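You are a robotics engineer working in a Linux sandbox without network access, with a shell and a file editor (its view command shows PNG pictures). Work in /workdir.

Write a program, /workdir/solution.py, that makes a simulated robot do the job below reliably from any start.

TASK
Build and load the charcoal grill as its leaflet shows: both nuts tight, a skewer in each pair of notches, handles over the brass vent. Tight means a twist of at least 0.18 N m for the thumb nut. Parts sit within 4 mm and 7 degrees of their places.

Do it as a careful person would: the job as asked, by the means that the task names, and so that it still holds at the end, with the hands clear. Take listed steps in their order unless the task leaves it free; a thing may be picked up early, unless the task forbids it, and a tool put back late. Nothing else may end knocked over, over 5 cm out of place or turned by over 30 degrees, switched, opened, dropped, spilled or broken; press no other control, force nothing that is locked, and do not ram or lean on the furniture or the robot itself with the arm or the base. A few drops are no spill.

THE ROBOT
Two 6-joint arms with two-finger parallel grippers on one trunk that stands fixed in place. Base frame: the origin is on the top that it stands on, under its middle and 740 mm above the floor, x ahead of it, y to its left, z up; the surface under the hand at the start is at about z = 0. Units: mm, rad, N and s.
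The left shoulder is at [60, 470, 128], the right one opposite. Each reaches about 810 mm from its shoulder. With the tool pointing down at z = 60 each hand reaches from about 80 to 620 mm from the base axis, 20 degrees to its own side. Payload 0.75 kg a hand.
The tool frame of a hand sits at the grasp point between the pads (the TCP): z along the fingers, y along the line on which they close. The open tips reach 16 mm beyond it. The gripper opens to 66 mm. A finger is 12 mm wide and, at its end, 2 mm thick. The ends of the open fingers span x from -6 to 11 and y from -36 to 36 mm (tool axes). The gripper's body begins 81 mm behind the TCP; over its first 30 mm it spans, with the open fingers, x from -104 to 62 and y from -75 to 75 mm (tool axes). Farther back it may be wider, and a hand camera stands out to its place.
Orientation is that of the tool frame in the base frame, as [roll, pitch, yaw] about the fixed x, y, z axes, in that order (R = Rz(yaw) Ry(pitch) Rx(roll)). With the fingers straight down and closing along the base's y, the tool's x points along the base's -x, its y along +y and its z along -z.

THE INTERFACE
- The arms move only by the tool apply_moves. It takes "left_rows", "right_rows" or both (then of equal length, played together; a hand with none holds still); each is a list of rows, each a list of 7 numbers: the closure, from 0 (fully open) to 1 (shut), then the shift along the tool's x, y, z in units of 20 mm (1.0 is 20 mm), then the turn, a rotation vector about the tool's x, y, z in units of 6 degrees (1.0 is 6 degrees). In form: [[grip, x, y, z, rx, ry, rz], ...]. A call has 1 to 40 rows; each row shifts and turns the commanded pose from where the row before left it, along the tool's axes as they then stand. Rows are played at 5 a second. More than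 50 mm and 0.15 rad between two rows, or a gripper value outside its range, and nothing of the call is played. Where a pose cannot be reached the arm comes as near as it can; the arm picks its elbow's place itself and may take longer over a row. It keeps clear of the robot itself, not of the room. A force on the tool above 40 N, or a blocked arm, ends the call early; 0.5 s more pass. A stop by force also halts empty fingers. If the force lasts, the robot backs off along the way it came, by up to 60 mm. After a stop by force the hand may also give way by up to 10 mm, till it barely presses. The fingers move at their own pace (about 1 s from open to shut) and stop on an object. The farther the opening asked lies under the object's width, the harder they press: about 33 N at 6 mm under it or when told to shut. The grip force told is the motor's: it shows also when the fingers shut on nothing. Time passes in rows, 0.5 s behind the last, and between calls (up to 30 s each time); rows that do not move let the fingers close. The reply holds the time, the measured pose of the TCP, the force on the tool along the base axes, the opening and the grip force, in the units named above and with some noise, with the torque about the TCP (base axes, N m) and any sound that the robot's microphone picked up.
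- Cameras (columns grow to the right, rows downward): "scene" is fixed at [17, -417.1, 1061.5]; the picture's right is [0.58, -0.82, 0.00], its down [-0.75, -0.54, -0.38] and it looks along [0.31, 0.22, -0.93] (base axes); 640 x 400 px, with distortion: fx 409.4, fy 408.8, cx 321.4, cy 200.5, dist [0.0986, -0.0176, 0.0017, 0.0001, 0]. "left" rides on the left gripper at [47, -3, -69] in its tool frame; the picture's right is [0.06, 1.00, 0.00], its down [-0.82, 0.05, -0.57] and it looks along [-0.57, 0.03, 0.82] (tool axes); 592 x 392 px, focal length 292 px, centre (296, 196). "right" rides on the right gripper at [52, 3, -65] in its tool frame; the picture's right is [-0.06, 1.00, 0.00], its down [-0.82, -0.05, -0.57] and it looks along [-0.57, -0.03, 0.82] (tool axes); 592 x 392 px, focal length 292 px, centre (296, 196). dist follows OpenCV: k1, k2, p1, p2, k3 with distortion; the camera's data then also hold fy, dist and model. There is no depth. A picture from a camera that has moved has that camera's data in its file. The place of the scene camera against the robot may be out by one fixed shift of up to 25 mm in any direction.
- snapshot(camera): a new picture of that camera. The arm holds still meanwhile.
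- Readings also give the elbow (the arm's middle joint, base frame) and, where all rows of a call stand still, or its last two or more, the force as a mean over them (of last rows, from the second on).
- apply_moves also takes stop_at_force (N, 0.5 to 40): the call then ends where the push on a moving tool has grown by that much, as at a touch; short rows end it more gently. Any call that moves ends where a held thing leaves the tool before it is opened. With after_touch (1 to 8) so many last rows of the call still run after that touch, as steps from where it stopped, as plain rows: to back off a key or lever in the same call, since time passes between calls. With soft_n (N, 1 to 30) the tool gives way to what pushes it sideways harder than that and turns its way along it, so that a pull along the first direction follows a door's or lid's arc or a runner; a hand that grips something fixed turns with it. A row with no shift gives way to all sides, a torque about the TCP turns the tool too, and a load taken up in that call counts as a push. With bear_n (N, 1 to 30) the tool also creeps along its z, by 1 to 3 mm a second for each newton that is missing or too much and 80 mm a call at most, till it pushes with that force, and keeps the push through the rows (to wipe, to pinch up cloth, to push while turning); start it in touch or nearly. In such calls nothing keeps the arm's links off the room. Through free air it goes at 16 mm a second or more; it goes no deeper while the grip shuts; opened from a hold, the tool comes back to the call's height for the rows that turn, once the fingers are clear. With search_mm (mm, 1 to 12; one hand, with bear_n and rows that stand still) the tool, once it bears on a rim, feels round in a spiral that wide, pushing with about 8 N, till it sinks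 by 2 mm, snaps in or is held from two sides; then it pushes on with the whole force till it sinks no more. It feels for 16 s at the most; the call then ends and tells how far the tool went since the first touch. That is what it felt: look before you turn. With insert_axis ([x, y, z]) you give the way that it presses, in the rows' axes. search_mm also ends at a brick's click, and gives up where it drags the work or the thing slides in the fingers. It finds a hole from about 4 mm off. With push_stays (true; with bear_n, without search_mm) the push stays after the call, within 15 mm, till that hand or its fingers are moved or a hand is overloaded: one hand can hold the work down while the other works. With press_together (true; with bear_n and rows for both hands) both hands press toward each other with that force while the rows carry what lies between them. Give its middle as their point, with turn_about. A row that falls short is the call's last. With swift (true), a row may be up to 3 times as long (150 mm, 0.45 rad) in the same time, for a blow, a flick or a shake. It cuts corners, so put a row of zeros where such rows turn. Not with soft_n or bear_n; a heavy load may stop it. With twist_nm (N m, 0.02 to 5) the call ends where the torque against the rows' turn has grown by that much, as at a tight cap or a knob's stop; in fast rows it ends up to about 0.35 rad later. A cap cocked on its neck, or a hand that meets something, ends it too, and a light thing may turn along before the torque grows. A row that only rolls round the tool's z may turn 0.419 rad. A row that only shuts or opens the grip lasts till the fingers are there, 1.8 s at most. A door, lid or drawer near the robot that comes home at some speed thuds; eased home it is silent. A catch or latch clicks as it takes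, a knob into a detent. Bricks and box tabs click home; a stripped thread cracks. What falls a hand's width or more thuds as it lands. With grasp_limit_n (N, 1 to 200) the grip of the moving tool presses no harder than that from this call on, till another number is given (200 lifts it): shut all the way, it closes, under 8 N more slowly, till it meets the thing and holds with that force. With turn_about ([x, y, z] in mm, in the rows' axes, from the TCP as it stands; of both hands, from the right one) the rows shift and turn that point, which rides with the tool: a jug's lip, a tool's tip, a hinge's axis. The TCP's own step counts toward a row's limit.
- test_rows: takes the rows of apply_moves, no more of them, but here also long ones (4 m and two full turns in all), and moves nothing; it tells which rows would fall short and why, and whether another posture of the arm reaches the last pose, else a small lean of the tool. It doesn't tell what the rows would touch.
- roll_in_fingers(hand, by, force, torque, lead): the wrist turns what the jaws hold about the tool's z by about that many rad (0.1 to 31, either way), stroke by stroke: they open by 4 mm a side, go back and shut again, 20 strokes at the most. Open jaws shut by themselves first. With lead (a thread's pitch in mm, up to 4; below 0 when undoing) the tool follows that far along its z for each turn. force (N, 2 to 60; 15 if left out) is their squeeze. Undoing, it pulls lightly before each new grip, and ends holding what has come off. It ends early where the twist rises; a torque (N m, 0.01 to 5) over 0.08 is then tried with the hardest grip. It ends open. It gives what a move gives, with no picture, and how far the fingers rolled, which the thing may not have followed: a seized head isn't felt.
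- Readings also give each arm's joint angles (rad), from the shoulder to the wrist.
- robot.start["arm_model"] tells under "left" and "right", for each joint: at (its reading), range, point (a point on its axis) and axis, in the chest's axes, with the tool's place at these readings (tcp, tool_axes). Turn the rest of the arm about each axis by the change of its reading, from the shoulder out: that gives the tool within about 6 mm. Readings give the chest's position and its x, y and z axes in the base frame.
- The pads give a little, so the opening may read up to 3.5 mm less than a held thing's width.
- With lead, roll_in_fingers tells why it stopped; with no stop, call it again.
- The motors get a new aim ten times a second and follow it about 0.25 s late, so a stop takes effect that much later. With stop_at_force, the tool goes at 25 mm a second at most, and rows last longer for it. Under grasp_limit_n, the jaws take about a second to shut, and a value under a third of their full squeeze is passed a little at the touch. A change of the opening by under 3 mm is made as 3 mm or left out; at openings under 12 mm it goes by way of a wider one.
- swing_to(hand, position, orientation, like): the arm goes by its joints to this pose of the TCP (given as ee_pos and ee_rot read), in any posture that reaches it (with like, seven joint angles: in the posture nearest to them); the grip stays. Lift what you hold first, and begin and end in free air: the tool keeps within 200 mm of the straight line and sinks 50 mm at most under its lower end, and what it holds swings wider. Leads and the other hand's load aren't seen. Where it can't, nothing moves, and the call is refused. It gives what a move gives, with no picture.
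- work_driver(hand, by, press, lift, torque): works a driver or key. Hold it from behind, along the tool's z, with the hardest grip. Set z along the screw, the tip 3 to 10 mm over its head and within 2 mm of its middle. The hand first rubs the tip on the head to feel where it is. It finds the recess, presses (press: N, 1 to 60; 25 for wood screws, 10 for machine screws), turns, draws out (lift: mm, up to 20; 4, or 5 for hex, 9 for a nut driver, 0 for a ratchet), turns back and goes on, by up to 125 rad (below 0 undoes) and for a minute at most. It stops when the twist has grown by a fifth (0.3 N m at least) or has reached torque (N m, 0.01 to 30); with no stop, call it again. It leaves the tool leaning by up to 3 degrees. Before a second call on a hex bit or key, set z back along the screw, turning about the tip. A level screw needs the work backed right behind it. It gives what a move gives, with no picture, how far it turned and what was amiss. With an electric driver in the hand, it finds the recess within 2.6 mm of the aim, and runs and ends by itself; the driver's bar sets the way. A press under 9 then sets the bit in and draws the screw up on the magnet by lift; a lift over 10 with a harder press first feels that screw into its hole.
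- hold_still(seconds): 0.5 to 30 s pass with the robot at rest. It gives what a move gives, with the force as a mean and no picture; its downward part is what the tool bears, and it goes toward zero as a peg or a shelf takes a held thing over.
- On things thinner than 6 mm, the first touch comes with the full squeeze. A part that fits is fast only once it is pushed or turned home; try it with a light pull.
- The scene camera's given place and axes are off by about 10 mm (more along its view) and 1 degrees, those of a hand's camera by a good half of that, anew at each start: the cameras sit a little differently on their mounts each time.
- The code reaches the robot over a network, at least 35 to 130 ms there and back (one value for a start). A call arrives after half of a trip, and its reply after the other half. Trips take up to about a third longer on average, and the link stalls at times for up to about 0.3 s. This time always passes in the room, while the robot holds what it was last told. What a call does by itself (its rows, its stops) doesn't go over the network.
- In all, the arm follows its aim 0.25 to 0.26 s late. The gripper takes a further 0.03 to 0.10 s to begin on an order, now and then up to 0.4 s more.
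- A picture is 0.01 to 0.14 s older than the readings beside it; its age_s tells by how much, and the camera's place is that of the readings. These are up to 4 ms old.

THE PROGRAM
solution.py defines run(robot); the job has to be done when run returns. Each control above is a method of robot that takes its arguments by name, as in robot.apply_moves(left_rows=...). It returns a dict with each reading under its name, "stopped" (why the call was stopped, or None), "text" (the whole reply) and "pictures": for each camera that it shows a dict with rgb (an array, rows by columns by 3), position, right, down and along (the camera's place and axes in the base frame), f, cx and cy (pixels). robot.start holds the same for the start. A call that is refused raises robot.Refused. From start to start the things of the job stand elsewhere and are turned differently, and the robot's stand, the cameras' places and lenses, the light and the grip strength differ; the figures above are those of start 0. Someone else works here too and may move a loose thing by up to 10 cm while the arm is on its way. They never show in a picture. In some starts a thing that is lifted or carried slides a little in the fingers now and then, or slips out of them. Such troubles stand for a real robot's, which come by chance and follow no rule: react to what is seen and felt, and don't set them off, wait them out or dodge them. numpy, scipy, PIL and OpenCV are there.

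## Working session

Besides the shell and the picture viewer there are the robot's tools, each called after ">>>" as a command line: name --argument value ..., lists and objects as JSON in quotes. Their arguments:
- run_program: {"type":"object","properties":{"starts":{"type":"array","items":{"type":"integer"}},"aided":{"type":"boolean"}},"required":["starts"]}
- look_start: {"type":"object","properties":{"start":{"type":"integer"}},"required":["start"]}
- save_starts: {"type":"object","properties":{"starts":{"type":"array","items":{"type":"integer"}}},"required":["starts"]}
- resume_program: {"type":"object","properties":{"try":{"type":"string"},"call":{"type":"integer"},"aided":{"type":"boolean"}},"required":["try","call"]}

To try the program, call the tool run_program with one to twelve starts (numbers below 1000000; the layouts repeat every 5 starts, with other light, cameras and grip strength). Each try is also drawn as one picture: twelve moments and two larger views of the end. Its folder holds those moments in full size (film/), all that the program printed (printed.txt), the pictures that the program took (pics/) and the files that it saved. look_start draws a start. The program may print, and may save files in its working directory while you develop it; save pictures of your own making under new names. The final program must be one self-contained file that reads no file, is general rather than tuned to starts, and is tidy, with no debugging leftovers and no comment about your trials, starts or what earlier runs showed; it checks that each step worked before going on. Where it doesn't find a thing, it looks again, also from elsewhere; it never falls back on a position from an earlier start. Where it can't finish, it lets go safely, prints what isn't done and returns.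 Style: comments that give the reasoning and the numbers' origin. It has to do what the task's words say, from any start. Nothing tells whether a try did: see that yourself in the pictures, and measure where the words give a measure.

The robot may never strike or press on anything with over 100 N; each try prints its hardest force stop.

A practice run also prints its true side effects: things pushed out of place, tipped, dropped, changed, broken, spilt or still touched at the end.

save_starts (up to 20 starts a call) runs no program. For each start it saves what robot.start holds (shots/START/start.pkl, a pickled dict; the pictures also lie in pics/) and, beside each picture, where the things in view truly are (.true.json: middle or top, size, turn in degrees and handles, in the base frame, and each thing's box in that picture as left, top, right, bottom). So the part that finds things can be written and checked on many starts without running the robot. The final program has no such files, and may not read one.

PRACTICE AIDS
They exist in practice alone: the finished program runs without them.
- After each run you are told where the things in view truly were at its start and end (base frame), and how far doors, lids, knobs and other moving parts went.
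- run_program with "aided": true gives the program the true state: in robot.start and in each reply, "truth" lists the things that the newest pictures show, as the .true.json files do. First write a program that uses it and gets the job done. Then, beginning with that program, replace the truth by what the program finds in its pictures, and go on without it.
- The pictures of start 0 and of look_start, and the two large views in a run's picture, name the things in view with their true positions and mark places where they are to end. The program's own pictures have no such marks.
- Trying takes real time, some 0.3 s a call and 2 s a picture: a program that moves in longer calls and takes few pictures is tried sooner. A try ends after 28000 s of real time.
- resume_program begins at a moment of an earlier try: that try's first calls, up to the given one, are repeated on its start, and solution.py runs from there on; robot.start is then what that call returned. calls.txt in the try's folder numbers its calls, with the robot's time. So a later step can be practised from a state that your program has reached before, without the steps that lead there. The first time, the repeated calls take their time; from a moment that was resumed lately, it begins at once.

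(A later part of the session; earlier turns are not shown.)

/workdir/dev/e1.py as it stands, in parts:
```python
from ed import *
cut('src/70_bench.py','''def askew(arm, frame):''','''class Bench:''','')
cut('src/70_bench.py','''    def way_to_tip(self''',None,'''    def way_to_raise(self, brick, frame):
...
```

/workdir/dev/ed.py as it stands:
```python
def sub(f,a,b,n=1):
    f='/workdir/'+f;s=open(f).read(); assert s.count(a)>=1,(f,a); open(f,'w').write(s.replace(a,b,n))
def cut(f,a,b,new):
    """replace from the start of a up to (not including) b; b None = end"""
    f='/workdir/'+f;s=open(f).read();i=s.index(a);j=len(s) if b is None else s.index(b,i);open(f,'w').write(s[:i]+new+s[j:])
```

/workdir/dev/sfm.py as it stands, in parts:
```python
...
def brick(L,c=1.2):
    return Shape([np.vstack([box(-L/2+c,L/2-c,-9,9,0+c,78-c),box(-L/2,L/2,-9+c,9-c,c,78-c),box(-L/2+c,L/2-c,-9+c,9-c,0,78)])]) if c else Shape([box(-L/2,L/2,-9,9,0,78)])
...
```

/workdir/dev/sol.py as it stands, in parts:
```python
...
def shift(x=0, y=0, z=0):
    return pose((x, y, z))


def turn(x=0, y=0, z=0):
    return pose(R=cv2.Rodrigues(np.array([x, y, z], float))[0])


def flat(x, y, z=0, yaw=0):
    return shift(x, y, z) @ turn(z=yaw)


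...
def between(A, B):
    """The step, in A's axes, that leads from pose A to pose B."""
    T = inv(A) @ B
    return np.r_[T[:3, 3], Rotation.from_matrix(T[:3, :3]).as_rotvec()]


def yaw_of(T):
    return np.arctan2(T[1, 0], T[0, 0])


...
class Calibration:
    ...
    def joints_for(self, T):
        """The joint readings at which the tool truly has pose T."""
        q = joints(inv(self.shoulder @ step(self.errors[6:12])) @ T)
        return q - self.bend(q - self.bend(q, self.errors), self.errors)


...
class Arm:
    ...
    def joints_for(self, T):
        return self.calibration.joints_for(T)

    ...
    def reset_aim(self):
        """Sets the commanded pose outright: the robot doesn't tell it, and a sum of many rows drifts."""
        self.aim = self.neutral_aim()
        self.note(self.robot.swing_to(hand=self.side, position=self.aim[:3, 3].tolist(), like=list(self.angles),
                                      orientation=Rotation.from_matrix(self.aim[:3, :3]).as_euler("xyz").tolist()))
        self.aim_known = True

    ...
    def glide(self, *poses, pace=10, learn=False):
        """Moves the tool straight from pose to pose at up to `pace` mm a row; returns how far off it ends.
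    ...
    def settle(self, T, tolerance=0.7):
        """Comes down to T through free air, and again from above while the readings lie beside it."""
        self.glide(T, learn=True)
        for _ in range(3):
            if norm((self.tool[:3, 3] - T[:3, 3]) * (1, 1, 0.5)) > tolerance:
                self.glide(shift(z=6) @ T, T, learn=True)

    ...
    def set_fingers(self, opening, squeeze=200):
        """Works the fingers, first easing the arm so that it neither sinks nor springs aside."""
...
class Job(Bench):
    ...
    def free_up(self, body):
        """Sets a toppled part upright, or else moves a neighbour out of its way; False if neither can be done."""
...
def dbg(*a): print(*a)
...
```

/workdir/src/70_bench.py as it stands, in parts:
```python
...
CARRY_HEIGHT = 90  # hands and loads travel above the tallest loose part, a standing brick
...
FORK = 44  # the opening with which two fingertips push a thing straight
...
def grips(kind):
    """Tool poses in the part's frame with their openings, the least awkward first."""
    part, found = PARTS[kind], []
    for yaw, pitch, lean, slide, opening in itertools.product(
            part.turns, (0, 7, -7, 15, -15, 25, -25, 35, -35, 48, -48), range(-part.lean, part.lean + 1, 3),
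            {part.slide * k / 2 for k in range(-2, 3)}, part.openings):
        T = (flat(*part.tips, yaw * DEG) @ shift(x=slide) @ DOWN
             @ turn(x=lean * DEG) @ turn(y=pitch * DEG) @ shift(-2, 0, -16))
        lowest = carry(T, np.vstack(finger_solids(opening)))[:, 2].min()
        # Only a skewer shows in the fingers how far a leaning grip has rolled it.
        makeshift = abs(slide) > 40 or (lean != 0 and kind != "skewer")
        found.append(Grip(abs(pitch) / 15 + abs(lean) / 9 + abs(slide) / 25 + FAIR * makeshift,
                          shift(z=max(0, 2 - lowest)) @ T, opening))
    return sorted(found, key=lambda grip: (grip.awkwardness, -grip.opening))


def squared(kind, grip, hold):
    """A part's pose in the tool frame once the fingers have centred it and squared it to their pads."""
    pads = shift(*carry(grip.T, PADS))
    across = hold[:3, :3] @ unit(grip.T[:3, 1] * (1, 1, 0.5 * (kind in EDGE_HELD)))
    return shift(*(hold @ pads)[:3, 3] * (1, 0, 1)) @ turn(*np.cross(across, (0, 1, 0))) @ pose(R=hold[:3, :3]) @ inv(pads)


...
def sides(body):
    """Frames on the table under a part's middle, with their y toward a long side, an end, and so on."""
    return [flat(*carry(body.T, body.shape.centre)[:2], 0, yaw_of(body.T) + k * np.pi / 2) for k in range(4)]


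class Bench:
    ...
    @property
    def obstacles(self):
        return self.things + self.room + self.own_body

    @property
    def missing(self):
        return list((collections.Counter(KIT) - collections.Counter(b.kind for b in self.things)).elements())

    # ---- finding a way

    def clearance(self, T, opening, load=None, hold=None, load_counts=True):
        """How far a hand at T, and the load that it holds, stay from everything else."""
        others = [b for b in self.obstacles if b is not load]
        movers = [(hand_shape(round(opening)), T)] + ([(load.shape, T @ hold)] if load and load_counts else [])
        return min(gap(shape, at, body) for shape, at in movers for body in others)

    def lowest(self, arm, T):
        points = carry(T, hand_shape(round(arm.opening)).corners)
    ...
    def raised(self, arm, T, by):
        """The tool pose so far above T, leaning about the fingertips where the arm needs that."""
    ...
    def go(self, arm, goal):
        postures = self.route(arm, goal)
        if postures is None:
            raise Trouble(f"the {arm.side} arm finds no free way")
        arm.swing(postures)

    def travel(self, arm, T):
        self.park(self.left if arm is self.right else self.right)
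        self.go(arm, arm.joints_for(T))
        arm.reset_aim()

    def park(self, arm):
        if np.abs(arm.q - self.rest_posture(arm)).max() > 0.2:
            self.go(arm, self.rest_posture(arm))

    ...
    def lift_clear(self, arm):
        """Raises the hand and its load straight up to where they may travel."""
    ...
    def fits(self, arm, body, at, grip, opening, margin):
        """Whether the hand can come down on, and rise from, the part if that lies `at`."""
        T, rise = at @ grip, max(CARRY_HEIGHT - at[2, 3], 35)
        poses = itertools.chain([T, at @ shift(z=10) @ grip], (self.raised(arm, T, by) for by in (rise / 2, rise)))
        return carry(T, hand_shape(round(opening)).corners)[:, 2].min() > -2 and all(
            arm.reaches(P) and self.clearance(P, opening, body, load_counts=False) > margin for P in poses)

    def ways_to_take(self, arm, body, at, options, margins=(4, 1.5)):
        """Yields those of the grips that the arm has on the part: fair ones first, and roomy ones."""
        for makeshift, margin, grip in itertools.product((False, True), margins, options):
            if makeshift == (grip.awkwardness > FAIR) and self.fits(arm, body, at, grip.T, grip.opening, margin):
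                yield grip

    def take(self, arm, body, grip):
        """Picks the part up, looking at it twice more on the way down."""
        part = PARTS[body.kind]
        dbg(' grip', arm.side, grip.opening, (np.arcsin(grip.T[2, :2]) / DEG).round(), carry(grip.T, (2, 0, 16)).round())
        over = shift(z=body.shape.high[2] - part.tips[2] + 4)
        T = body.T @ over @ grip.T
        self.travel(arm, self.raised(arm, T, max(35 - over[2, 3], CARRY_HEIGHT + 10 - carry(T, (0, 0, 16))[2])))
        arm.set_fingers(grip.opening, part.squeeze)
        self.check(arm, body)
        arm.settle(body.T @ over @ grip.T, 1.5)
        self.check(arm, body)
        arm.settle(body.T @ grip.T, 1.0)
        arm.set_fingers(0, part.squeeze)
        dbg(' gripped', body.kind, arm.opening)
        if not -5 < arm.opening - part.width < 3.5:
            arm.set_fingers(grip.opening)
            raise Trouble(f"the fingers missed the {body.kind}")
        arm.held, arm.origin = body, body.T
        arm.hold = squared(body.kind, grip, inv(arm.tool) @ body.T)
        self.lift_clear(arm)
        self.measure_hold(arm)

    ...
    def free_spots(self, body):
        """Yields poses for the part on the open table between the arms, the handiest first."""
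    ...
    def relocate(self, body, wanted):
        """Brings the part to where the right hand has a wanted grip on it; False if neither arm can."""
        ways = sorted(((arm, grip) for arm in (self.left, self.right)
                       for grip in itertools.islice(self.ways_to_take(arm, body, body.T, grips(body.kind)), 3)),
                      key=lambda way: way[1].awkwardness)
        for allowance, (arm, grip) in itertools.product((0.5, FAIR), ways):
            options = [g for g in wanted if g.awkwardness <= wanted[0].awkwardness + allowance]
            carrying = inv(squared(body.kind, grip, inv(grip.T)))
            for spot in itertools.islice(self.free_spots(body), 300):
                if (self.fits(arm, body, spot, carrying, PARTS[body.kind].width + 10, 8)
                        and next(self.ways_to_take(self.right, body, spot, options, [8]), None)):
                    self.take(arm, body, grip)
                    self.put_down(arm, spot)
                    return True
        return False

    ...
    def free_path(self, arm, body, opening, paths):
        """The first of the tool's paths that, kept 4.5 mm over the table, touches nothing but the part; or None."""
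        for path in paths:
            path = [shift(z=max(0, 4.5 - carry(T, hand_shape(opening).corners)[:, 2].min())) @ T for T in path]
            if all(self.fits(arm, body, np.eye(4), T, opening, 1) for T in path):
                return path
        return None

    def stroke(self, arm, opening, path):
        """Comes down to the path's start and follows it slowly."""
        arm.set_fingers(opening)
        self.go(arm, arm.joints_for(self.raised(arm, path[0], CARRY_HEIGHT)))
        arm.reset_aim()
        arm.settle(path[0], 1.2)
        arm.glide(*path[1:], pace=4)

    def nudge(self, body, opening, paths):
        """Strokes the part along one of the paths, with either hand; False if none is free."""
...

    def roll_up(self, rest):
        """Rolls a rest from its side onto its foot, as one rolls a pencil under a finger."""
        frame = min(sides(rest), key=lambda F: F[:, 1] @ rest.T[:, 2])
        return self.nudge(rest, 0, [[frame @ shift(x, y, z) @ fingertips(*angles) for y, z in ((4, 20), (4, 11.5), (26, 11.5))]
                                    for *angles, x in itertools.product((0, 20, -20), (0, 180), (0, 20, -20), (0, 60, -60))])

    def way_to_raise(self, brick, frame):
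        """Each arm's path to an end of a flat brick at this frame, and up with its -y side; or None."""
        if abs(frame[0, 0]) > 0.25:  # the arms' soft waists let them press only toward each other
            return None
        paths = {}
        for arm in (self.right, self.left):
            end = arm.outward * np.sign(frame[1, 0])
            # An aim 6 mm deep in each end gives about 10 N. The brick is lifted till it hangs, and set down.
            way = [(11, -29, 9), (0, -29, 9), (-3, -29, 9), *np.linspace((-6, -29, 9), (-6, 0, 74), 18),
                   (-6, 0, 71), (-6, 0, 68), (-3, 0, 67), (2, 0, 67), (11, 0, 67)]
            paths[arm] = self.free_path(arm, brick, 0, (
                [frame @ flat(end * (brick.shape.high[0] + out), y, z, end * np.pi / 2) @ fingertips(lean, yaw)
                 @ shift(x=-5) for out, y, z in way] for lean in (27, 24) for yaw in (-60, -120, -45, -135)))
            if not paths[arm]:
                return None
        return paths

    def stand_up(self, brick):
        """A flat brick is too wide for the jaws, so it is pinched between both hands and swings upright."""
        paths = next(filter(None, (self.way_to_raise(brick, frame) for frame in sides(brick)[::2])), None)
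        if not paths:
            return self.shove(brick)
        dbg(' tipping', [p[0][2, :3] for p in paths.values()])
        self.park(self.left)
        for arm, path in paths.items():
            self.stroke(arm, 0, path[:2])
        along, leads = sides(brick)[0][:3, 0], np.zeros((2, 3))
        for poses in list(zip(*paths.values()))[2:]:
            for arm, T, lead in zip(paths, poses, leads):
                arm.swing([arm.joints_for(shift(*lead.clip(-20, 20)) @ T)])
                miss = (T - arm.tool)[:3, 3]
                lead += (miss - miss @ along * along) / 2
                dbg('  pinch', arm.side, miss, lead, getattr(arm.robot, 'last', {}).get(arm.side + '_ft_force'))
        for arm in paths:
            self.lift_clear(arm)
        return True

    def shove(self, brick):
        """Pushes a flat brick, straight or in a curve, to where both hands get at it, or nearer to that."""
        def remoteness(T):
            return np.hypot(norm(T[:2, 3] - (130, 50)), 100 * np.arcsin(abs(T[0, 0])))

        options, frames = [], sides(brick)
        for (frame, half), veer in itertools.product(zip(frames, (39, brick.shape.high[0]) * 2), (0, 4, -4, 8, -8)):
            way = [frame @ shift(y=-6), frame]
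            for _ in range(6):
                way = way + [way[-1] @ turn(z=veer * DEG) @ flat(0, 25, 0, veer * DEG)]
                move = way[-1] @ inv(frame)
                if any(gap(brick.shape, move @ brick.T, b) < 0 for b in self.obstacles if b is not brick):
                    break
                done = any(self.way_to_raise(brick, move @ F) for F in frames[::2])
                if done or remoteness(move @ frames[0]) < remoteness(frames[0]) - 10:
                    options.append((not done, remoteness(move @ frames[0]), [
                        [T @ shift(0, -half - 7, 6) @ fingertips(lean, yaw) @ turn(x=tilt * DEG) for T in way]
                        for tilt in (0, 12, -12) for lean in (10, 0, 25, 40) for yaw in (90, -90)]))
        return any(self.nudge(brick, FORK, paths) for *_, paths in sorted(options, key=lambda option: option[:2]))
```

```bash
cd /workdir; cut -c1-170 runs/065_start45/dbg.txt | grep -v "feel" | head -70
```

```text
993    glide [2.6 1.3 6.6] [ 1.  -0.5 -0.4] [-0.4 10.  12.3  0.  -1.5 -0.6] [ 0. -1. -1. -1.  1.  1.]
997 TRUTH differs rest [ 349. -200.    7.] yaw -86.0 tilt 90 123
1003 searching ['rest'] [ 343.5 -195.7   95.7]
1003 rest [(0.45, 0.32), (0.44, 0.31), (0.39, 0.29), (0.23, 0.27), (0.35, 0.27)]
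1011 searching ['rest'] [ 343.5 -195.7   95.7]
1011 rest [(0.41, 0.35), (0.43, 0.35), (0.36, 0.33), (0.32, 0.31), (0.29, 0.29)]
1011 fallen rest 0.8726600241545893 [(array([ 352. , -202.2,    7.5]), array([   0.1, -100. ,    0.2]))]
1013 == STEP 14 rest t 2244.1 real 66 cpu 27
1013  grip right 34 [-0.  0.] [0. 0. 2.]
1017  check rest [ 0.  -0.1 -0.  -0.  -0.  -0. ] [('rest', 0.9, 211.0), ('rest', 0.79, 92.0)]
1018    glide [0.1 0.3 1.8] [ 0.1 -0.   0.3] [-0.4  2.1  2.4  0.4 -3.1 -5.7] [-1.  1.  1. -1. -1.  1.]
1019  check rest [-0.   0.1 -0.  -0.  -0.   0. ] [('rest', 0.94, 211.0), ('rest', 0.53, 93.0)]
1020    glide [ 0.1 -0.2  0.5] [ 0.1 -0.1 -0.1] [ 0.6  3.1 -3.8 -0.5  3.5  2.8] [-0.  1.  1.  0. -1. -1.]
1021  gripped rest 13.4
1022    glide [-0.3  0.8 -0. ] [-0.  -0.1 -0.2] [-0.8 -0.3  0.3 -2.   1.2  2.7] [ 0. -1. -1.  0.  1.  0.]
1023  hold rest [ 0.  0. -0.  0. -0.  0.] 0.88 0.84 13.4
1026  hold rest [-0. -0. -0. -0.  0.  0.] 0.9 0.86 13.4
1026  sight [ 2.2  0.6 -0.   0.   0.  -0.9] (0.7960526315789473, 114)
1027    glide [-0.5  0.3 -0.5] [-0.2  0.2  0. ] [-1.3 -3.3  3.1 -0.2 -4.3 -2.1] [-1.  1.  1.  1. -1. -1.]
1028  hold rest [-0. -0. -0. -0.  0.  0.] 0.85 0.84 13.4
1028  pins [-94.    0.5  -0. ] [94. -0.  0.]
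1029    glide [ 0.  -0.3 -0.8] [-0.3  0.3 -0. ] [ 0.8 -4.5  3.7 -0.5 -6.4  1.6] [-1.  1.  1. -0. -1.  0.]
1029  led in [-0.4  0.  14.7  0.   0.   0. ]
1036    glide [0.6 0.2 2.4] [ 0.2 -0.1  0.2] [-0.   2.6  4.4  2.2 -4.  -4.2] [ 0.  1.  1. -0. -1.  0.]
1036  lowered 0 0 0.8584098228993469 [ 0.2 -0.7  0.9 -0.  -0.  -0. ] 13.4
1037  hold rest [-0.3 -0.1 -4.7 -0.7  1.8  0.5] 0.48 0.82 13.4
1039    glide [0.4 0.7 0.7] [ 0.  -0.2 -0.3] [ 0.5 -0.5  3.  -1.7  0.   5.6] [ 0. -1. -1.  0.  1. -0.]
1045  grill [-0.  -0.1 -0.  -0.  -0.  -0. ] 0.9027088598789621
1045  placed rest [ 0.1 -0.8 -0.5 -1.3  0.1  0.2] 0.8311413043478261
1045 == STEP 15 rest t 2291.4 real 119 cpu 29
1045  nudge right [-22.   -1.4  -8.5] [-0.3  0.3 -0.9] [-22.   -1.4   0.    0.    0.    0. ]
1049    glide [0.1 0.3 0.2] [ 0.1 -0.  -0.4] [-0.5  0.8 -0.3 -0.8  1.1  6.3] [ 1.  1.  1.  1. -1. -1.]
1050    glide [4.7 1.1 4.9] [ 1.  -0.4  0.1] [ 2.7  9.6  8.7 -1.1  1.1 -7. ] [ 1. -1.  1.  1. -1. -1.]
1051    glide [1.2 0.8 0.5] [-0.   0.1 -0.4] [-1.2 -3.9  7.6  1.3 -3.5  4. ] [ 0. -1. -1. -1.  1.  1.]
1054 TRUTH differs rest [ 339. -200.    7.] yaw -91.0 tilt 90 121
1060 searching ['rest'] [ 352.  -202.2    7.5]
1060 rest [(0.59, 0.43), (0.38, 0.4), (0.31, 0.38), (0.5, 0.38), (0.39, 0.35)]
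1068 searching ['rest'] [ 352.  -202.2    7.5]
1068 rest [(0.62, 0.47), (0.36, 0.44), (0.36, 0.42), (0.3, 0.4), (0.33, 0.39)]
1068 found rest [ 339.  -202.7    0. ] 87.94239601550467
1068  grip right 22 [-35.   0.] [-76.   0.   6.]
1072  check rest [0. 0. 0. 0. 0. 0.] [('rest', 0.47, 245.0)]
1081 searching ['rest'] [ 339.  -202.7   10. ]
1081 rest [(0.31, 0.39), (0.48, 0.38), (0.51, 0.37), (0.24, 0.35), (0.25, 0.33)]
1089 searching ['rest'] [ 339.  -202.7   10. ]
1089 rest [(0.43, 0.44), (0.31, 0.41), (0.27, 0.37), (0.4, 0.37), (0.2, 0.35)]
1089 fallen rest 0.9140617111507523 [(array([ 341.8, -202.7,    7.4]), array([  0.2, -99.9,   4.2]))]
1089 TROUBLE a rest was not where it had been
1094 TROUBLE no hand gets a grip on the rest
1099 TROUBLE no hand gets a grip on the rest
1104 TROUBLE no hand gets a grip on the rest
1109 TROUBLE no hand gets a grip on the rest
1114 TROUBLE no hand gets a grip on the rest
1119 TROUBLE no hand gets a grip on the rest
1124 TROUBLE no hand gets a grip on the rest
1125 GAVE UP 15
1131 == END t 2488.9 real 316
```

```bash
cd /workdir/dev; python - <<'E'
from ed import *
sub('src/70_bench.py',"((4, 20), (4, 11.5), (26, 11.5))","((9, 20), (9, 12), (16, 11.5), (23, 8))")
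E
echo "065_start45 15" > resume.txt; cat > patch.py <<'E'
from h import *
def main(job,robot):
    for _ in range(3):
        b=next((b for b in job.loose if b.toppled),None)
        if not b: break
        sol.dbg('result',job.free_up(b))
E
```

```text
(no output)
```

>>> resume_program --try "065_start45" --call 1045 --aided true

```text
start 45: the program ran to its end; ended at 2513 s after 70 calls; force stops 0; side effects: none; picture: runs/066_start45/film.png
truly, at the start (base frame, mm): grill case middle [248.0, -140.0, 53.0], turned -90.0 degrees; long firebrick middle [273.0, 31.0, 39.0], turned 4.0 degrees; long firebrick middle [275.0, 89.0, 39.0], turned -18.0 degrees; long firebrick middle [412.0, 37.0, 39.0], turned -14.0 degrees; long firebrick middle [407.0, 101.0, 39.0], turned -6.0 degrees; short firebrick middle [211.0, 144.0, 39.0], turned 6.0 degrees; short firebrick middle [367.0, 154.0, 39.0], turned -2.0 degrees; fire grate middle [491.0, -469.0, 9.0], turned -76.0 degrees; charcoal log middle [483.0, -41.0, 13.0], turned 0.0 degrees; charcoal log middle [383.0, -89.0, 13.0], turned -1.0 degrees; charcoal log middle [482.0, -241.0, 13.0], turned 0.0 degrees; brick clamp middle [262.0, 220.0, 14.0], turned -80.0 degrees; brick clamp middle [425.0, 244.0, 14.0], turned -118.0 degrees; skewer rest middle [339.0, -194.0, 10.0], turned -91.0 degrees; skewer rest middle [437.0, -115.0, 10.0], turned -94.0 degrees; tuna skewer middle [254.0, -392.0, 15.0], turned -65.0 degrees
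truly, at the end (base frame, mm): grill case middle [247.0, -140.0, 53.0], turned -90.0 degrees; long firebrick middle [301.0, -194.0, 55.0], turned 90.0 degrees; long firebrick middle [301.0, -86.0, 55.0], turned -90.0 degrees; long firebrick middle [194.0, -194.0, 55.0], turned 90.0 degrees; long firebrick middle [195.0, -85.0, 55.0], turned -90.0 degrees; short firebrick middle [248.0, -237.0, 55.0], turned -180.0 degrees; short firebrick middle [248.0, -42.0, 55.0], turned 0.0 degrees; fire grate middle [248.0, -140.0, 49.0], turned -90.0 degrees; charcoal log middle [247.0, -140.0, 60.0], turned -90.0 degrees; charcoal log middle [247.0, -193.0, 60.0], turned -90.0 degrees; charcoal log middle [249.0, -85.0, 60.0], turned 90.0 degrees; brick clamp middle [247.0, -249.0, 95.0], turned -90.0 degrees; brick clamp middle [249.0, -30.0, 95.0], turned 90.0 degrees; skewer rest middle [346.0, -199.0, 7.0], turned -85.0 degrees; skewer rest middle [302.0, -140.0, 107.0], turned -90.0 degrees; tuna skewer middle [254.0, -392.0, 15.0], turned -65.0 degrees
```

```bash
cd /workdir; cut -c1-170 runs/066_start45/dbg.txt | grep -v "feel" | head -70
```

```text
1045  nudge right [-14.   -0.9 -12. ] [-0.3  0.3 -0.9] [-14.   -0.9  -4.    0.    0.    0. ]
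1049    glide [-0.  -0.6 -0.6] [ 0.1 -0.  -0.1] [ 1.1  0.4 -2.6  0.1  3.   3.6] [-1.  1.  1.  1. -1. -1.]
1050    glide [1.1 0.1 0.4] [ 0.3 -0.2 -0.1] [ 1.6  1.1  0.2 -2.3  3.1  3. ] [ 1. -1.  1.  1. -1. -1.]
1051    glide [1.7 0.5 0.7] [ 0.4 -0.   0.1] [-0.5  0.   4.3  1.9  2.9 -4.3] [ 0. -1. -1. -1.  1.  1.]
1054 TRUTH differs rest [ 348. -199.    7.] yaw -86.0 tilt 90 123
1060 searching ['rest'] [ 352.  -202.2    7.5]
1060 rest [(0.51, 0.37), (0.33, 0.37), (0.44, 0.37), (0.53, 0.33), (0.27, 0.32)]
1068 searching ['rest'] [ 352.  -202.2    7.5]
1068 rest [(0.51, 0.4), (0.41, 0.38), (0.38, 0.38), (0.27, 0.33), (0.33, 0.33)]
1068 fallen rest 0.8604730823455695 [(array([ 351.2, -201.9,    8.1]), array([-0.2, 99.8,  6.6]))]
1068 result True
1068  nudge right [-14.   -0.9 -12. ] [-0.3  0.3 -0.9] [-14.   -0.9  -4.    0.    0.    0. ]
1072    glide [ 0.7 -0.9 -0.4] [0.3 0.1 0.4] [ 1.   1.4 -1.7  3.6  4.8 -6.8] [ 0.  1.  1.  1. -1. -1.]
1073    glide [0.7 0.7 0.8] [ 0.3  0.  -0.3] [-1.9  2.3  1.4  1.3  1.9  2. ] [ 1. -1.  1.  1. -1. -1.]
1074    glide [ 0.9  0.1 -0.1] [ 0.   0.1 -0.2] [-0.5 -3.   4.5  2.6 -1.5  1.8] [ 0. -1. -1. -1.  1.  1.]
1083 searching ['rest'] [ 351.2 -201.9    8.1]
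1083 rest [(0.4, 0.29), (0.44, 0.29), (0.33, 0.28), (0.19, 0.26), (0.22, 0.25)]
1092 searching ['rest'] [ 351.2 -201.9    8.1]
1092 rest [(0.51, 0.37), (0.48, 0.36), (0.4, 0.33), (0.22, 0.31), (0.23, 0.29)]
1092 fallen rest 0.8577653033948143 [(array([ 350. , -201.3,    7.3]), array([  0.2, -99.7,   7.8]))]
1092 result True
1092  nudge right [-14.  -1. -12.] [-0.3  0.3 -0.9] [-14.  -1.  -4.   0.   0.   0.]
1096    glide [ 0.2  0.2 -0.1] [ 0.1 -0.2 -0.2] [ 0.5  0.9 -2.  -2.6  3.8  5.3] [ 1.  1.  1.  1. -1. -1.]
1097    glide [ 0.6 -0.   0.9] [ 0.2 -0.2 -0.1] [ 1.8  2.9 -1.  -2.5  1.7  2.7] [ 1. -1.  1.  1. -1. -1.]
1098    glide [ 0.6  0.4 -0.2] [ 0.   0.1 -0.3] [-1.5 -2.3  3.3  2.1 -0.2  3.4] [ 0. -1. -1. -1.  1.  1.]
1107 searching ['rest'] [ 350.  -201.3    7.3]
1107 rest [(0.4, 0.39), (0.3, 0.38), (0.37, 0.38), (0.26, 0.36), (0.19, 0.34)]
1115 searching ['rest'] [ 350.  -201.3    7.3]
1115 rest [(0.4, 0.43), (0.41, 0.41), (0.3, 0.4), (0.25, 0.38), (0.2, 0.37)]
1115 fallen rest 0.8423313083806911 [(array([ 348.9, -201.3,    7.1]), array([ -0.1, -99.5,   9.7]))]
1115 result True
```

```bash
cd /workdir/dev; python - <<'E'
from ed import *
cut('src/70_bench.py','    def roll_up(self','    def way_to_raise','''    def roll_up(self, rest):
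        """Takes a rest that lies on its side and sets it down past its balance, which is at 47 degrees.

        Where the grip doesn't allow that, the rest is first brought to the open table as it lies.
        """
        frame = min(sides(rest), key=lambda F: F[:, 1] @ rest.T[:, 2])  # its y points to the foot
        ways = self.handiest(rest, frame, [grip for grip in grips("rest") if grip.opening > 30])
        for roll, (arm, grip), spot in itertools.product((55, 0), ways, itertools.islice(self.free_spots(rest), 300)):
            hold = squared("rest", grip, inv(grip.T))
            down, away = (spot @ shift(0, y, z) @ turn(x=-roll * DEG) @ shift(y=-10) @ inv(hold)
                          for y, z in ((0, 2), (roll / 2, 10)))
            if all(self.fits(arm, rest, np.eye(4), T, 26, 8) for T in (down, away)):
                dbg(' rolling', roll, arm.side, spot[:2, 3], yaw_of(spot) / DEG, grip.awkwardness)
                self.park(self.other(arm))
                self.descend(arm, grip.opening, frame @ grip.T)
                arm.set_fingers(0)
                arm.held, arm.origin, arm.hold = rest, rest.T, hold @ inv(frame) @ rest.T
                self.lift_clear(arm)
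                self.descend(arm, 0, down)
                arm.set_fingers(26)
                arm.held = None
                arm.glide(away, pace=3)
                self.lift_clear(arm)
                return True
        return False

''')
cut('src/70_bench.py','    def stroke(self','    def roll_up','''    def descend(self, arm, opening, T):
        arm.set_fingers(opening)
        self.go(arm, arm.joints_for(self.raised(arm, T, CARRY_HEIGHT)))
        arm.reset_aim()
        arm.settle(T, 1.2)

''')
sub('src/70_bench.py','''            self.stroke(arm, 0, path[:2])
''','''            self.descend(arm, 0, path[0])
            arm.glide(path[1], pace=4)
''')
sub('src/70_bench.py','''        return any(self.nudge(brick, FORK, paths) for *_, paths in sorted(options, key=lambda option: option[:2]))
''','''        for (*_, paths), arm in itertools.product(sorted(options, key=lambda o: o[:2]), (self.right, self.left)):
            path = self.free_path(arm, brick, FORK, paths)
            if path:
                dbg(' nudge', arm.side, path[-1][:3, 3] - path[0][:3, 3], path[0][:3, 2], between(np.eye(4), path[-1] @ inv(path[1])))
                self.park(self.other(arm))
                self.descend(arm, FORK, path[0])
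                arm.glide(*path[1:], pace=4)
                brick.T = path[-1] @ inv(path[1]) @ brick.T
                self.lift_clear(arm)
                return True
        return False
''')
sub('src/70_bench.py','self.park(self.left if arm is self.right else self.right)','self.park(self.other(arm))',5)
sub('src/70_bench.py','''    # ---- finding a way
''','''    def other(self, arm):
        return self.left if arm is self.right else self.right

    # ---- finding a way
''')
sub('src/70_bench.py','''        ways = sorted(((arm, grip) for arm in (self.left, self.right)
                       for grip in itertools.islice(self.ways_to_take(arm, body, body.T, grips(body.kind)), 3)),
                      key=lambda way: way[1].awkwardness)
''','''        ways = self.handiest(body, body.T, grips(body.kind))
''')
sub('src/70_bench.py','''    def take(self, arm''','''    def handiest(self, body, at, options):
        """A few of the best grips that either arm has on the part, each with its arm."""
        return sorted(((arm, grip) for arm in (self.left, self.right)
                       for grip in itertools.islice(self.ways_to_take(arm, body, at, options), 3)),
                      key=lambda way: way[1].awkwardness)

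    def take(self, arm''')
E
```

```text
(no output)
```

>>> resume_program --try "065_start45" --call 1045 --aided true

```text
start 45: the program ran to its end; ended at 2314 s after 6 calls; force stops 0; side effects: none; picture: runs/067_start45/film.png
truly, at the start (base frame, mm): grill case middle [248.0, -140.0, 53.0], turned -90.0 degrees; long firebrick middle [273.0, 31.0, 39.0], turned 4.0 degrees; long firebrick middle [275.0, 89.0, 39.0], turned -18.0 degrees; long firebrick middle [412.0, 37.0, 39.0], turned -14.0 degrees; long firebrick middle [407.0, 101.0, 39.0], turned -6.0 degrees; short firebrick middle [211.0, 144.0, 39.0], turned 6.0 degrees; short firebrick middle [367.0, 154.0, 39.0], turned -2.0 degrees; fire grate middle [491.0, -469.0, 9.0], turned -76.0 degrees; charcoal log middle [483.0, -41.0, 13.0], turned 0.0 degrees; charcoal log middle [383.0, -89.0, 13.0], turned -1.0 degrees; charcoal log middle [482.0, -241.0, 13.0], turned 0.0 degrees; brick clamp middle [262.0, 220.0, 14.0], turned -80.0 degrees; brick clamp middle [425.0, 244.0, 14.0], turned -118.0 degrees; skewer rest middle [339.0, -194.0, 10.0], turned -91.0 degrees; skewer rest middle [437.0, -115.0, 10.0], turned -94.0 degrees; tuna skewer middle [254.0, -392.0, 15.0], turned -65.0 degrees
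truly, at the end (base frame, mm): grill case middle [247.0, -140.0, 53.0], turned -90.0 degrees; long firebrick middle [301.0, -194.0, 55.0], turned 90.0 degrees; long firebrick middle [301.0, -86.0, 55.0], turned -90.0 degrees; long firebrick middle [194.0, -194.0, 55.0], turned 90.0 degrees; long firebrick middle [195.0, -85.0, 55.0], turned -90.0 degrees; short firebrick middle [248.0, -237.0, 55.0], turned -180.0 degrees; fire grate middle [248.0, -140.0, 49.0], turned -90.0 degrees; charcoal log middle [247.0, -140.0, 60.0], turned -90.0 degrees; charcoal log middle [247.0, -193.0, 60.0], turned -90.0 degrees; brick clamp middle [247.0, -249.0, 95.0], turned -90.0 degrees; skewer rest middle [343.0, -200.0, 7.0], turned -85.0 degrees; skewer rest middle [302.0, -140.0, 107.0], turned -90.0 degrees; tuna skewer middle [254.0, -392.0, 15.0], turned -65.0 degrees; tuna skewer middle [274.0, -433.0, 15.0], turned -65.0 degrees; tuna skewer middle [293.0, -474.0, 15.0], turned -65.0 degrees; tuna skewer middle [312.0, -515.0, 15.0], turned -65.0 degrees
```

```bash
cd /workdir; cut -c1-170 runs/067_start45/dbg.txt | grep -v "feel" | head -70
```

```text
1045  rolling 55 right [200. 100.] 90.0 5.666666666666666
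1049    glide [0.3 0.4 0.6] [ 0.1 -0.1 -0.1] [-0.2  1.2  0.6 -0.2  0.8  1.6] [ 1.  1.  1.  1. -1. -1.]
1051 Traceback (most recent call last):
  File "/workdir/dev/devrun.py", line 63, in run
    if hasattr(patch,'main'): return patch.main(job,robot)
                                     ~~~~~~~~~~^^^^^^^^^^^
  File "/workdir/dev/patch.py", line 6, in main
    sol.dbg('result',job.free_up(b))
                     ~~~~~~~~~~~^^^
  File "/workdir/dev/sol.py", line 1764, in free_up
    if body.toppled and remedy and remedy(body):
                                   ~~~~~~^^^^^^
  File "/workdir/dev/sol.py", line 1507, in roll_up
    self.lift_clear(arm)
    ~~~~~~~~~~~~~~~^^^^^
  File "/workdir/dev/sol.py", line 1350, in lift_clear
    arm.glide(self.raised(arm, T, by / 2), self.raised(arm, T, by), pace=15)
    ~~~~~~~~~^^^^^^^^^^^^^^^^^^^^^^^^^^^^^^^^^^^^^^^^^^^^^^^^^^^^^^^^^^^^^^^
  File "/workdir/dev/sol.py", line 1011, in glide
    self.play(aims[1:], still=1)
    ~~~~~~~~~^^^^^^^^^^^^^^^^^^^
  File "/workdir/dev/sol.py", line 963, in play
    raise Trouble(f"a {self.held.kind} slipped out of the fingers")
sol.Trouble: a rest slipped out of the fingers
```

```bash
cd /workdir; tail -7 runs/067_start45/calls.txt; ls runs/067_start45/film
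```

```text
1045 2291.4 s snapshot
1046 2298.8 s apply_moves
1047 2304.6 s apply_moves
1048 2305.4 s swing_to
1049 2308.9 s apply_moves
1050 2310.5 s apply_moves
1051 2314.1 s apply_moves
00_2291s.png
01_2291s.png
02_2291s.png
03_2291s.png
04_2291s.png
05_2291s.png
06_2314s.png
07_2314s.png
08_2314s.png
09_2314s.png
10_2314s.png
11_2314s.png
```

View /workdir/runs/067_start45/film.png

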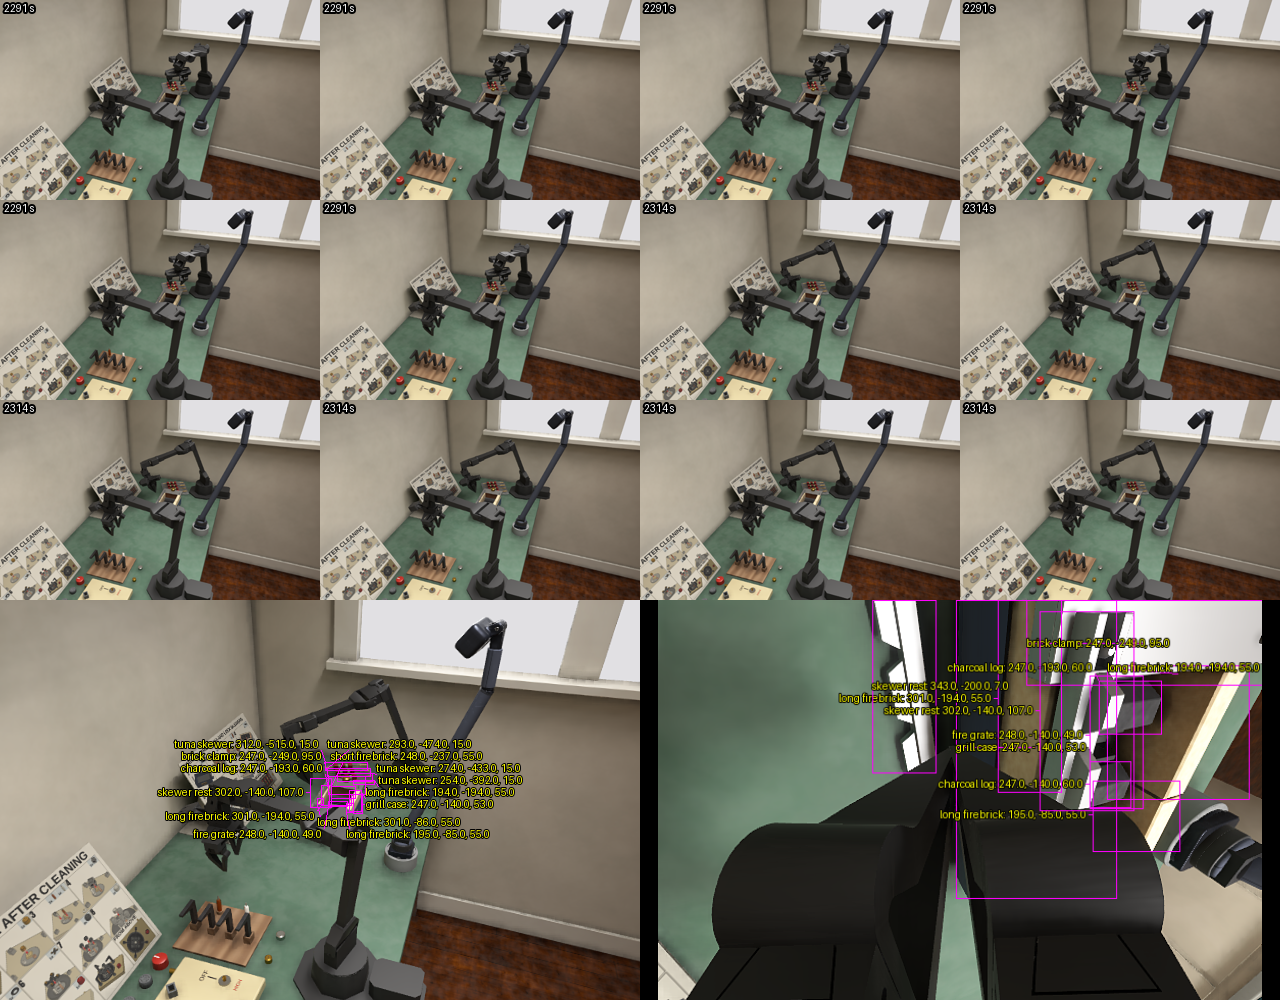

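```bash
cd /workdir/dev; python - <<'E'
from ed import *
sub('src/70_bench.py','''        T = (flat(*part.tips, yaw * DEG)''','''        if opening * np.sin(abs(lean) * DEG) > 9:  # the higher finger would pass over a low part
            continue
        T = (flat(*part.tips, yaw * DEG)''')
E
```

```text
(no output)
```

>>> resume_program --try "065_start45" --call 1045 --aided true

```text
start 45: the program ran to its end; ended at 2577 s after 94 calls; force stops 0; side effects: none; picture: runs/068_start45/film.png
truly, at the start (base frame, mm): grill case middle [248.0, -140.0, 53.0], turned -90.0 degrees; long firebrick middle [273.0, 31.0, 39.0], turned 4.0 degrees; long firebrick middle [275.0, 89.0, 39.0], turned -18.0 degrees; long firebrick middle [412.0, 37.0, 39.0], turned -14.0 degrees; long firebrick middle [407.0, 101.0, 39.0], turned -6.0 degrees; short firebrick middle [211.0, 144.0, 39.0], turned 6.0 degrees; short firebrick middle [367.0, 154.0, 39.0], turned -2.0 degrees; fire grate middle [491.0, -469.0, 9.0], turned -76.0 degrees; charcoal log middle [483.0, -41.0, 13.0], turned 0.0 degrees; charcoal log middle [383.0, -89.0, 13.0], turned -1.0 degrees; charcoal log middle [482.0, -241.0, 13.0], turned 0.0 degrees; brick clamp middle [262.0, 220.0, 14.0], turned -80.0 degrees; brick clamp middle [425.0, 244.0, 14.0], turned -118.0 degrees; skewer rest middle [339.0, -194.0, 10.0], turned -91.0 degrees; skewer rest middle [437.0, -115.0, 10.0], turned -94.0 degrees; tuna skewer middle [254.0, -392.0, 15.0], turned -65.0 degrees
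truly, at the end (base frame, mm): grill case middle [247.0, -140.0, 53.0], turned -90.0 degrees; long firebrick middle [301.0, -194.0, 55.0], turned 90.0 degrees; long firebrick middle [301.0, -86.0, 55.0], turned -90.0 degrees; long firebrick middle [194.0, -194.0, 55.0], turned 90.0 degrees; long firebrick middle [195.0, -85.0, 55.0], turned -90.0 degrees; short firebrick middle [248.0, -237.0, 55.0], turned -180.0 degrees; short firebrick middle [248.0, -42.0, 55.0], turned 0.0 degrees; fire grate middle [248.0, -140.0, 49.0], turned -90.0 degrees; charcoal log middle [247.0, -140.0, 60.0], turned -90.0 degrees; charcoal log middle [247.0, -193.0, 60.0], turned -90.0 degrees; charcoal log middle [249.0, -85.0, 60.0], turned 90.0 degrees; brick clamp middle [247.0, -249.0, 95.0], turned -90.0 degrees; brick clamp middle [249.0, -30.0, 95.0], turned 90.0 degrees; skewer rest middle [160.0, -8.0, 7.0], turned -149.0 degrees; skewer rest middle [302.0, -140.0, 107.0], turned -90.0 degrees; tuna skewer middle [254.0, -392.0, 15.0], turned -65.0 degrees
```

```bash
cd /workdir; cut -c1-170 runs/068_start45/dbg.txt | grep -v "feel" | grep -v '^  ' | head -70
```

```text
1045  rolling 0 right [140.   0.] 59.99999999999999 7.706666666666667
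1049    glide [-0.2 -1.2  0. ] [0.4 0.2 0.2] [-0.2  5.3 -6.2  3.8  8.4 -6.8] [-1.  1.  1.  1. -1. -1.]
1050    glide [-0.3 -0.1  0.3] [ 0.1 -0.1  0.2] [ 0.2  2.1 -2.1 -1.9  1.  -2.5] [-0.  1.  1.  1. -1. -1.]
1052    glide [1.1 0.2 0.1] [ 0.   0.3 -0.2] [-1.7 -3.2  5.5  5.8 -1.4 -2.3] [ 0. -1. -1. -1.  1.  1.]
1056    glide [-0.4  0.4  0.7] [0.  0.1 0.1] [-0.7  0.4  3.7 -7.1 -5.2  4.9] [ 0.  1.  1. -1. -1.  1.]
1058    glide [-0.2  1.3  0.6] [ 0.  -0.1  0.1] [-1.  -1.7  4.8 -0.1 -2.5 -2.1] [-0. -1. -1.  1.  1. -1.]
1059    glide [-0.1  0.7  0.3] [-0.1 -0.1 -0.2] [-0.1 -0.6  1.3  0.1  1.7  2.9] [ 0. -1. -1.  1.  1. -1.]
1062 TRUTH differs rest [143.  -5.   7.] yaw -119.0 tilt 90 234
1068 searching ['rest'] [149.   -5.3   9.8]
1068 rest [(0.5, 0.38), (0.43, 0.34), (0.25, 0.32), (0.19, 0.31), (0.26, 0.29)]
1076 searching ['rest'] [149.   -5.3   9.8]
1076 rest [(0.51, 0.41), (0.43, 0.36), (0.3, 0.34), (0.19, 0.33), (0.25, 0.29)]
1076 fallen rest 0.8239647600472343 [(array([147.8,  -4.5,   6.5]), array([  -0.2, -100. ,    0.1]))]
1076 result True
1076  rolling 0 left [160.   0.] 30.000000000000004 1.9866666666666668
1081    glide [-0.1 -0.6  0.2] [0.  0.1 0.1] [-0.1 -0.1  0.8  1.1  1.6 -1.4] [-1.  1.  1.  1. -1. -1.]
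1083    glide [ 0.2 -0.2  1.1] [ 0.2  0.2 -0. ] [-0.2  3.6 -2.3 -0.3  3.2  0.3] [-0. -1. -1.  0.  1.  1.]
1087    glide [-0.1  0.4  0.1] [ 0.2  0.3 -0.1] [-0.9  5.8 -9.8  2.3  9.9  0.3] [ 1.  1.  1.  1. -1. -1.]
1089    glide [ 0.5 -1.   1.3] [ 0.2 -0.1 -0.1] [ 0.5 -0.6  5.5 -3.2 -2.9  1.7] [-0. -1. -1.  1.  1.  1.]
1090    glide [ 0.6 -1.   0.3] [ 0.  -0.1  0.1] [-0.2 -4.2  8.2 -2.  -4.1 -3.1] [-0. -1. -1. -1.  1.  1.]
1093 TRUTH differs rest [160.  -7.   7.] yaw -149.0 tilt 90 222
1099 searching ['rest'] [164.3  -7.9   8.2]
1099 rest [(0.44, 0.4), (0.32, 0.33), (0.33, 0.32), (0.23, 0.31), (0.24, 0.29)]
1107 searching ['rest'] [164.3  -7.9   8.2]
1107 rest [(0.41, 0.44), (0.33, 0.38), (0.32, 0.37), (0.2, 0.35), (0.19, 0.34)]
1107 fallen rest 0.8363629104266332 [(array([164.5,  -7.3,   6.9]), array([ -0.3, 100. ,   0.3]))]
1107 result True
1107  rolling 0 left [160.   0.] 29.999999999999996 1.9866666666666668
1112    glide [-0.4 -0.  -0.3] [-0.2 -0.   0.2] [ 0.4 -2.5  3.5  1.3 -4.  -4. ] [ 1.  1.  1.  1. -1. -1.]
1114    glide [ 0.5 -0.   0.3] [ 0.1 -0.  -0. ] [-0.3  1.4 -1.5 -1.6  2.   0.6] [-0. -1. -1. -0.  1.  1.]
1118    glide [-0.2  0.2  0.1] [ 0.1 -0.  -0.1] [ 0.5  1.6 -2.5 -0.6  1.6  3.1] [ 1.  1.  1.  1. -1. -1.]
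1120    glide [-0.7 -0.7 -0.2] [-0.1 -0.  -0. ] [ 1.3 -3.6  5.7  0.8 -3.8  0.9] [ 0. -1. -1.  0.  1.  1.]
1121    glide [ 0.4 -0.2  0.7] [ 0.  -0.1 -0. ] [-0.1 -0.9  3.9 -1.6 -3.4  0. ] [-0. -1. -1. -0.  1.  1.]
1130 searching ['rest'] [164.4  -8.4   8.9]
1130 rest [(0.51, 0.39), (0.36, 0.36), (0.42, 0.35), (0.2, 0.31), (0.19, 0.28)]
1139 searching ['rest'] [164.4  -8.4   8.9]
1139 rest [(0.47, 0.42), (0.37, 0.37), (0.39, 0.36), (0.19, 0.33), (0.21, 0.31)]
1139 fallen rest 0.8401394823832944 [(array([164.4,  -7.9,   7.2]), array([   0.2, -100. ,   -0.9]))]
1139 result True
```

```bash
cd /workdir/dev; python - <<'E'
from ed import *
sub('src/70_bench.py','''        for roll, (arm, grip), spot in itertools.product((55, 0), ways, itertools.islice(self.free_spots(rest), 300)):
''','''        spots = (s for s in self.free_spots(rest) if any(self.ways_to_take(self.right, rest, s, grips("rest")[:2], [8])))
        for roll, (arm, grip), spot in itertools.product((55, 0), ways, spots):
''')
E
```

```text
(no output)
```

>>> resume_program --try "065_start45" --call 1045 --aided true

```text
start 45: the program ran to its end; ended at 2483 s after 61 calls; force stops 0; side effects: none; picture: runs/069_start45/film.png
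truly, at the start (base frame, mm): grill case middle [248.0, -140.0, 53.0], turned -90.0 degrees; long firebrick middle [273.0, 31.0, 39.0], turned 4.0 degrees; long firebrick middle [275.0, 89.0, 39.0], turned -18.0 degrees; long firebrick middle [412.0, 37.0, 39.0], turned -14.0 degrees; long firebrick middle [407.0, 101.0, 39.0], turned -6.0 degrees; short firebrick middle [211.0, 144.0, 39.0], turned 6.0 degrees; short firebrick middle [367.0, 154.0, 39.0], turned -2.0 degrees; fire grate middle [491.0, -469.0, 9.0], turned -76.0 degrees; charcoal log middle [483.0, -41.0, 13.0], turned 0.0 degrees; charcoal log middle [383.0, -89.0, 13.0], turned -1.0 degrees; charcoal log middle [482.0, -241.0, 13.0], turned 0.0 degrees; brick clamp middle [262.0, 220.0, 14.0], turned -80.0 degrees; brick clamp middle [425.0, 244.0, 14.0], turned -118.0 degrees; skewer rest middle [339.0, -194.0, 10.0], turned -91.0 degrees; skewer rest middle [437.0, -115.0, 10.0], turned -94.0 degrees; tuna skewer middle [254.0, -392.0, 15.0], turned -65.0 degrees
truly, at the end (base frame, mm): grill case middle [247.0, -140.0, 53.0], turned -90.0 degrees; long firebrick middle [301.0, -194.0, 55.0], turned 90.0 degrees; long firebrick middle [301.0, -86.0, 55.0], turned -90.0 degrees; long firebrick middle [194.0, -194.0, 55.0], turned 90.0 degrees; long firebrick middle [195.0, -85.0, 55.0], turned -90.0 degrees; short firebrick middle [248.0, -237.0, 55.0], turned -180.0 degrees; short firebrick middle [248.0, -42.0, 55.0], turned 0.0 degrees; fire grate middle [248.0, -140.0, 49.0], turned -90.0 degrees; charcoal log middle [247.0, -140.0, 60.0], turned -90.0 degrees; charcoal log middle [247.0, -193.0, 60.0], turned -90.0 degrees; charcoal log middle [249.0, -86.0, 60.0], turned 90.0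 degrees; brick clamp middle [247.0, -249.0, 95.0], turned -90.0 degrees; brick clamp middle [249.0, -30.0, 95.0], turned 90.0 degrees; skewer rest middle [191.0, 81.0, 10.0], turned -118.0 degrees; skewer rest middle [303.0, -140.0, 107.0], turned -90.0 degrees; tuna skewer middle [274.0, -433.0, 15.0], turned -65.0 degrees
```

```bash
cd /workdir; cut -c1-170 runs/069_start45/dbg.txt | grep -v "feel" | grep -v 'glide' | head -70
```

```text
1045  rolling 0 right [240.  80.] 0.0 7.706666666666667
1064 TRUTH differs rest [234.  71.   7.] yaw -180.0 tilt 90 246
1071 searching ['rest'] [239.1  70.4   9.3]
1071 rest [(0.47, 0.32), (0.43, 0.29), (0.43, 0.27), (0.25, 0.25), (0.24, 0.24)]
1079 searching ['rest'] [239.1  70.4   9.3]
1079 rest [(0.46, 0.35), (0.38, 0.3), (0.39, 0.29), (0.19, 0.26), (0.21, 0.26)]
1079 fallen rest 0.8393245331988792 [(array([239.6,  70. ,   7. ]), array([ -0.1, -99.9,   3.5]))]
1079 result True
1079  rolling 55 left [200.  80.] 59.99999999999997 1.52
1100 TRUTH differs rest [191.  81.  10.] yaw -118.0 tilt 0 268
1106 searching ['rest'] [200.5  80.4  14.4]
1106 rest [(0.71, 0.59), (0.6, 0.52), (0.46, 0.46), (0.38, 0.46), (0.36, 0.44)]
1106 found rest [199.6  85.6   0. ] 61.47374983312994
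1106 result True
```

```bash
cd /workdir/dev; echo "051_start52 10_584" > resume.txt; echo "LAST=11" > patch.py
```

```text
(no output)
```

>>> resume_program --try "051_start52" --call 584 --aided true

```text
start 52: the program ran to its end; ended at 1334 s after 65 calls; force stops 0; side effects: none; picture: runs/070_start52/film.png
truly, at the start (base frame, mm): grill case middle [270.0, -140.0, 53.0], turned -98.0 degrees; long firebrick middle [256.0, 42.0, 39.0], turned 2.0 degrees; long firebrick middle [233.0, 103.0, 39.0], turned -13.0 degrees; long firebrick middle [447.0, 46.0, 39.0], turned 1.0 degrees; long firebrick middle [407.0, 100.0, 39.0], turned -6.0 degrees; short firebrick middle [231.0, 153.0, 39.0], turned -11.0 degrees; short firebrick middle [346.0, 173.0, 39.0], turned -23.0 degrees; fire grate middle [459.0, -471.0, 9.0], turned -86.0 degrees; charcoal log middle [497.0, -20.0, 13.0], turned 13.0 degrees; charcoal log middle [484.0, -153.0, 13.0], turned 9.0 degrees; charcoal log middle [489.0, -242.0, 13.0], turned -12.0 degrees; brick clamp middle [194.0, 246.0, 14.0], turned -117.0 degrees; brick clamp middle [589.0, 129.0, 14.0], turned -58.0 degrees; skewer rest middle [382.0, -159.0, 10.0], turned -97.0 degrees; skewer rest middle [437.0, -166.0, 10.0], turned -90.0 degrees; tuna skewer middle [276.0, -363.0, 15.0], turned -89.0 degrees
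truly, at the end (base frame, mm): grill case middle [270.0, -140.0, 53.0], turned -98.0 degrees; long firebrick middle [316.0, -201.0, 55.0], turned 82.0 degrees; long firebrick middle [330.0, -93.0, 55.0], turned -98.0 degrees; long firebrick middle [210.0, -186.0, 55.0], turned 83.0 degrees; long firebrick middle [225.0, -79.0, 55.0], turned -98.0 degrees; short firebrick middle [258.0, -236.0, 55.0], turned 172.0 degrees; short firebrick middle [283.0, -42.0, 55.0], turned 173.0 degrees; fire grate middle [271.0, -140.0, 49.0], turned 82.0 degrees; charcoal log middle [271.0, -139.0, 60.0], turned 82.0 degrees; charcoal log middle [278.0, -85.0, 60.0], turned -98.0 degrees; charcoal log middle [262.0, -194.0, 60.0], turned -97.0 degrees; brick clamp middle [256.0, -247.0, 96.0], turned -98.0 degrees; brick clamp middle [589.0, 129.0, 14.0], turned -58.0 degrees; skewer rest middle [382.0, -159.0, 10.0], turned -97.0 degrees; skewer rest middle [437.0, -166.0, 10.0], turned -90.0 degrees; tuna skewer middle [276.0, -363.0, 15.0], turned -89.0 degrees
```

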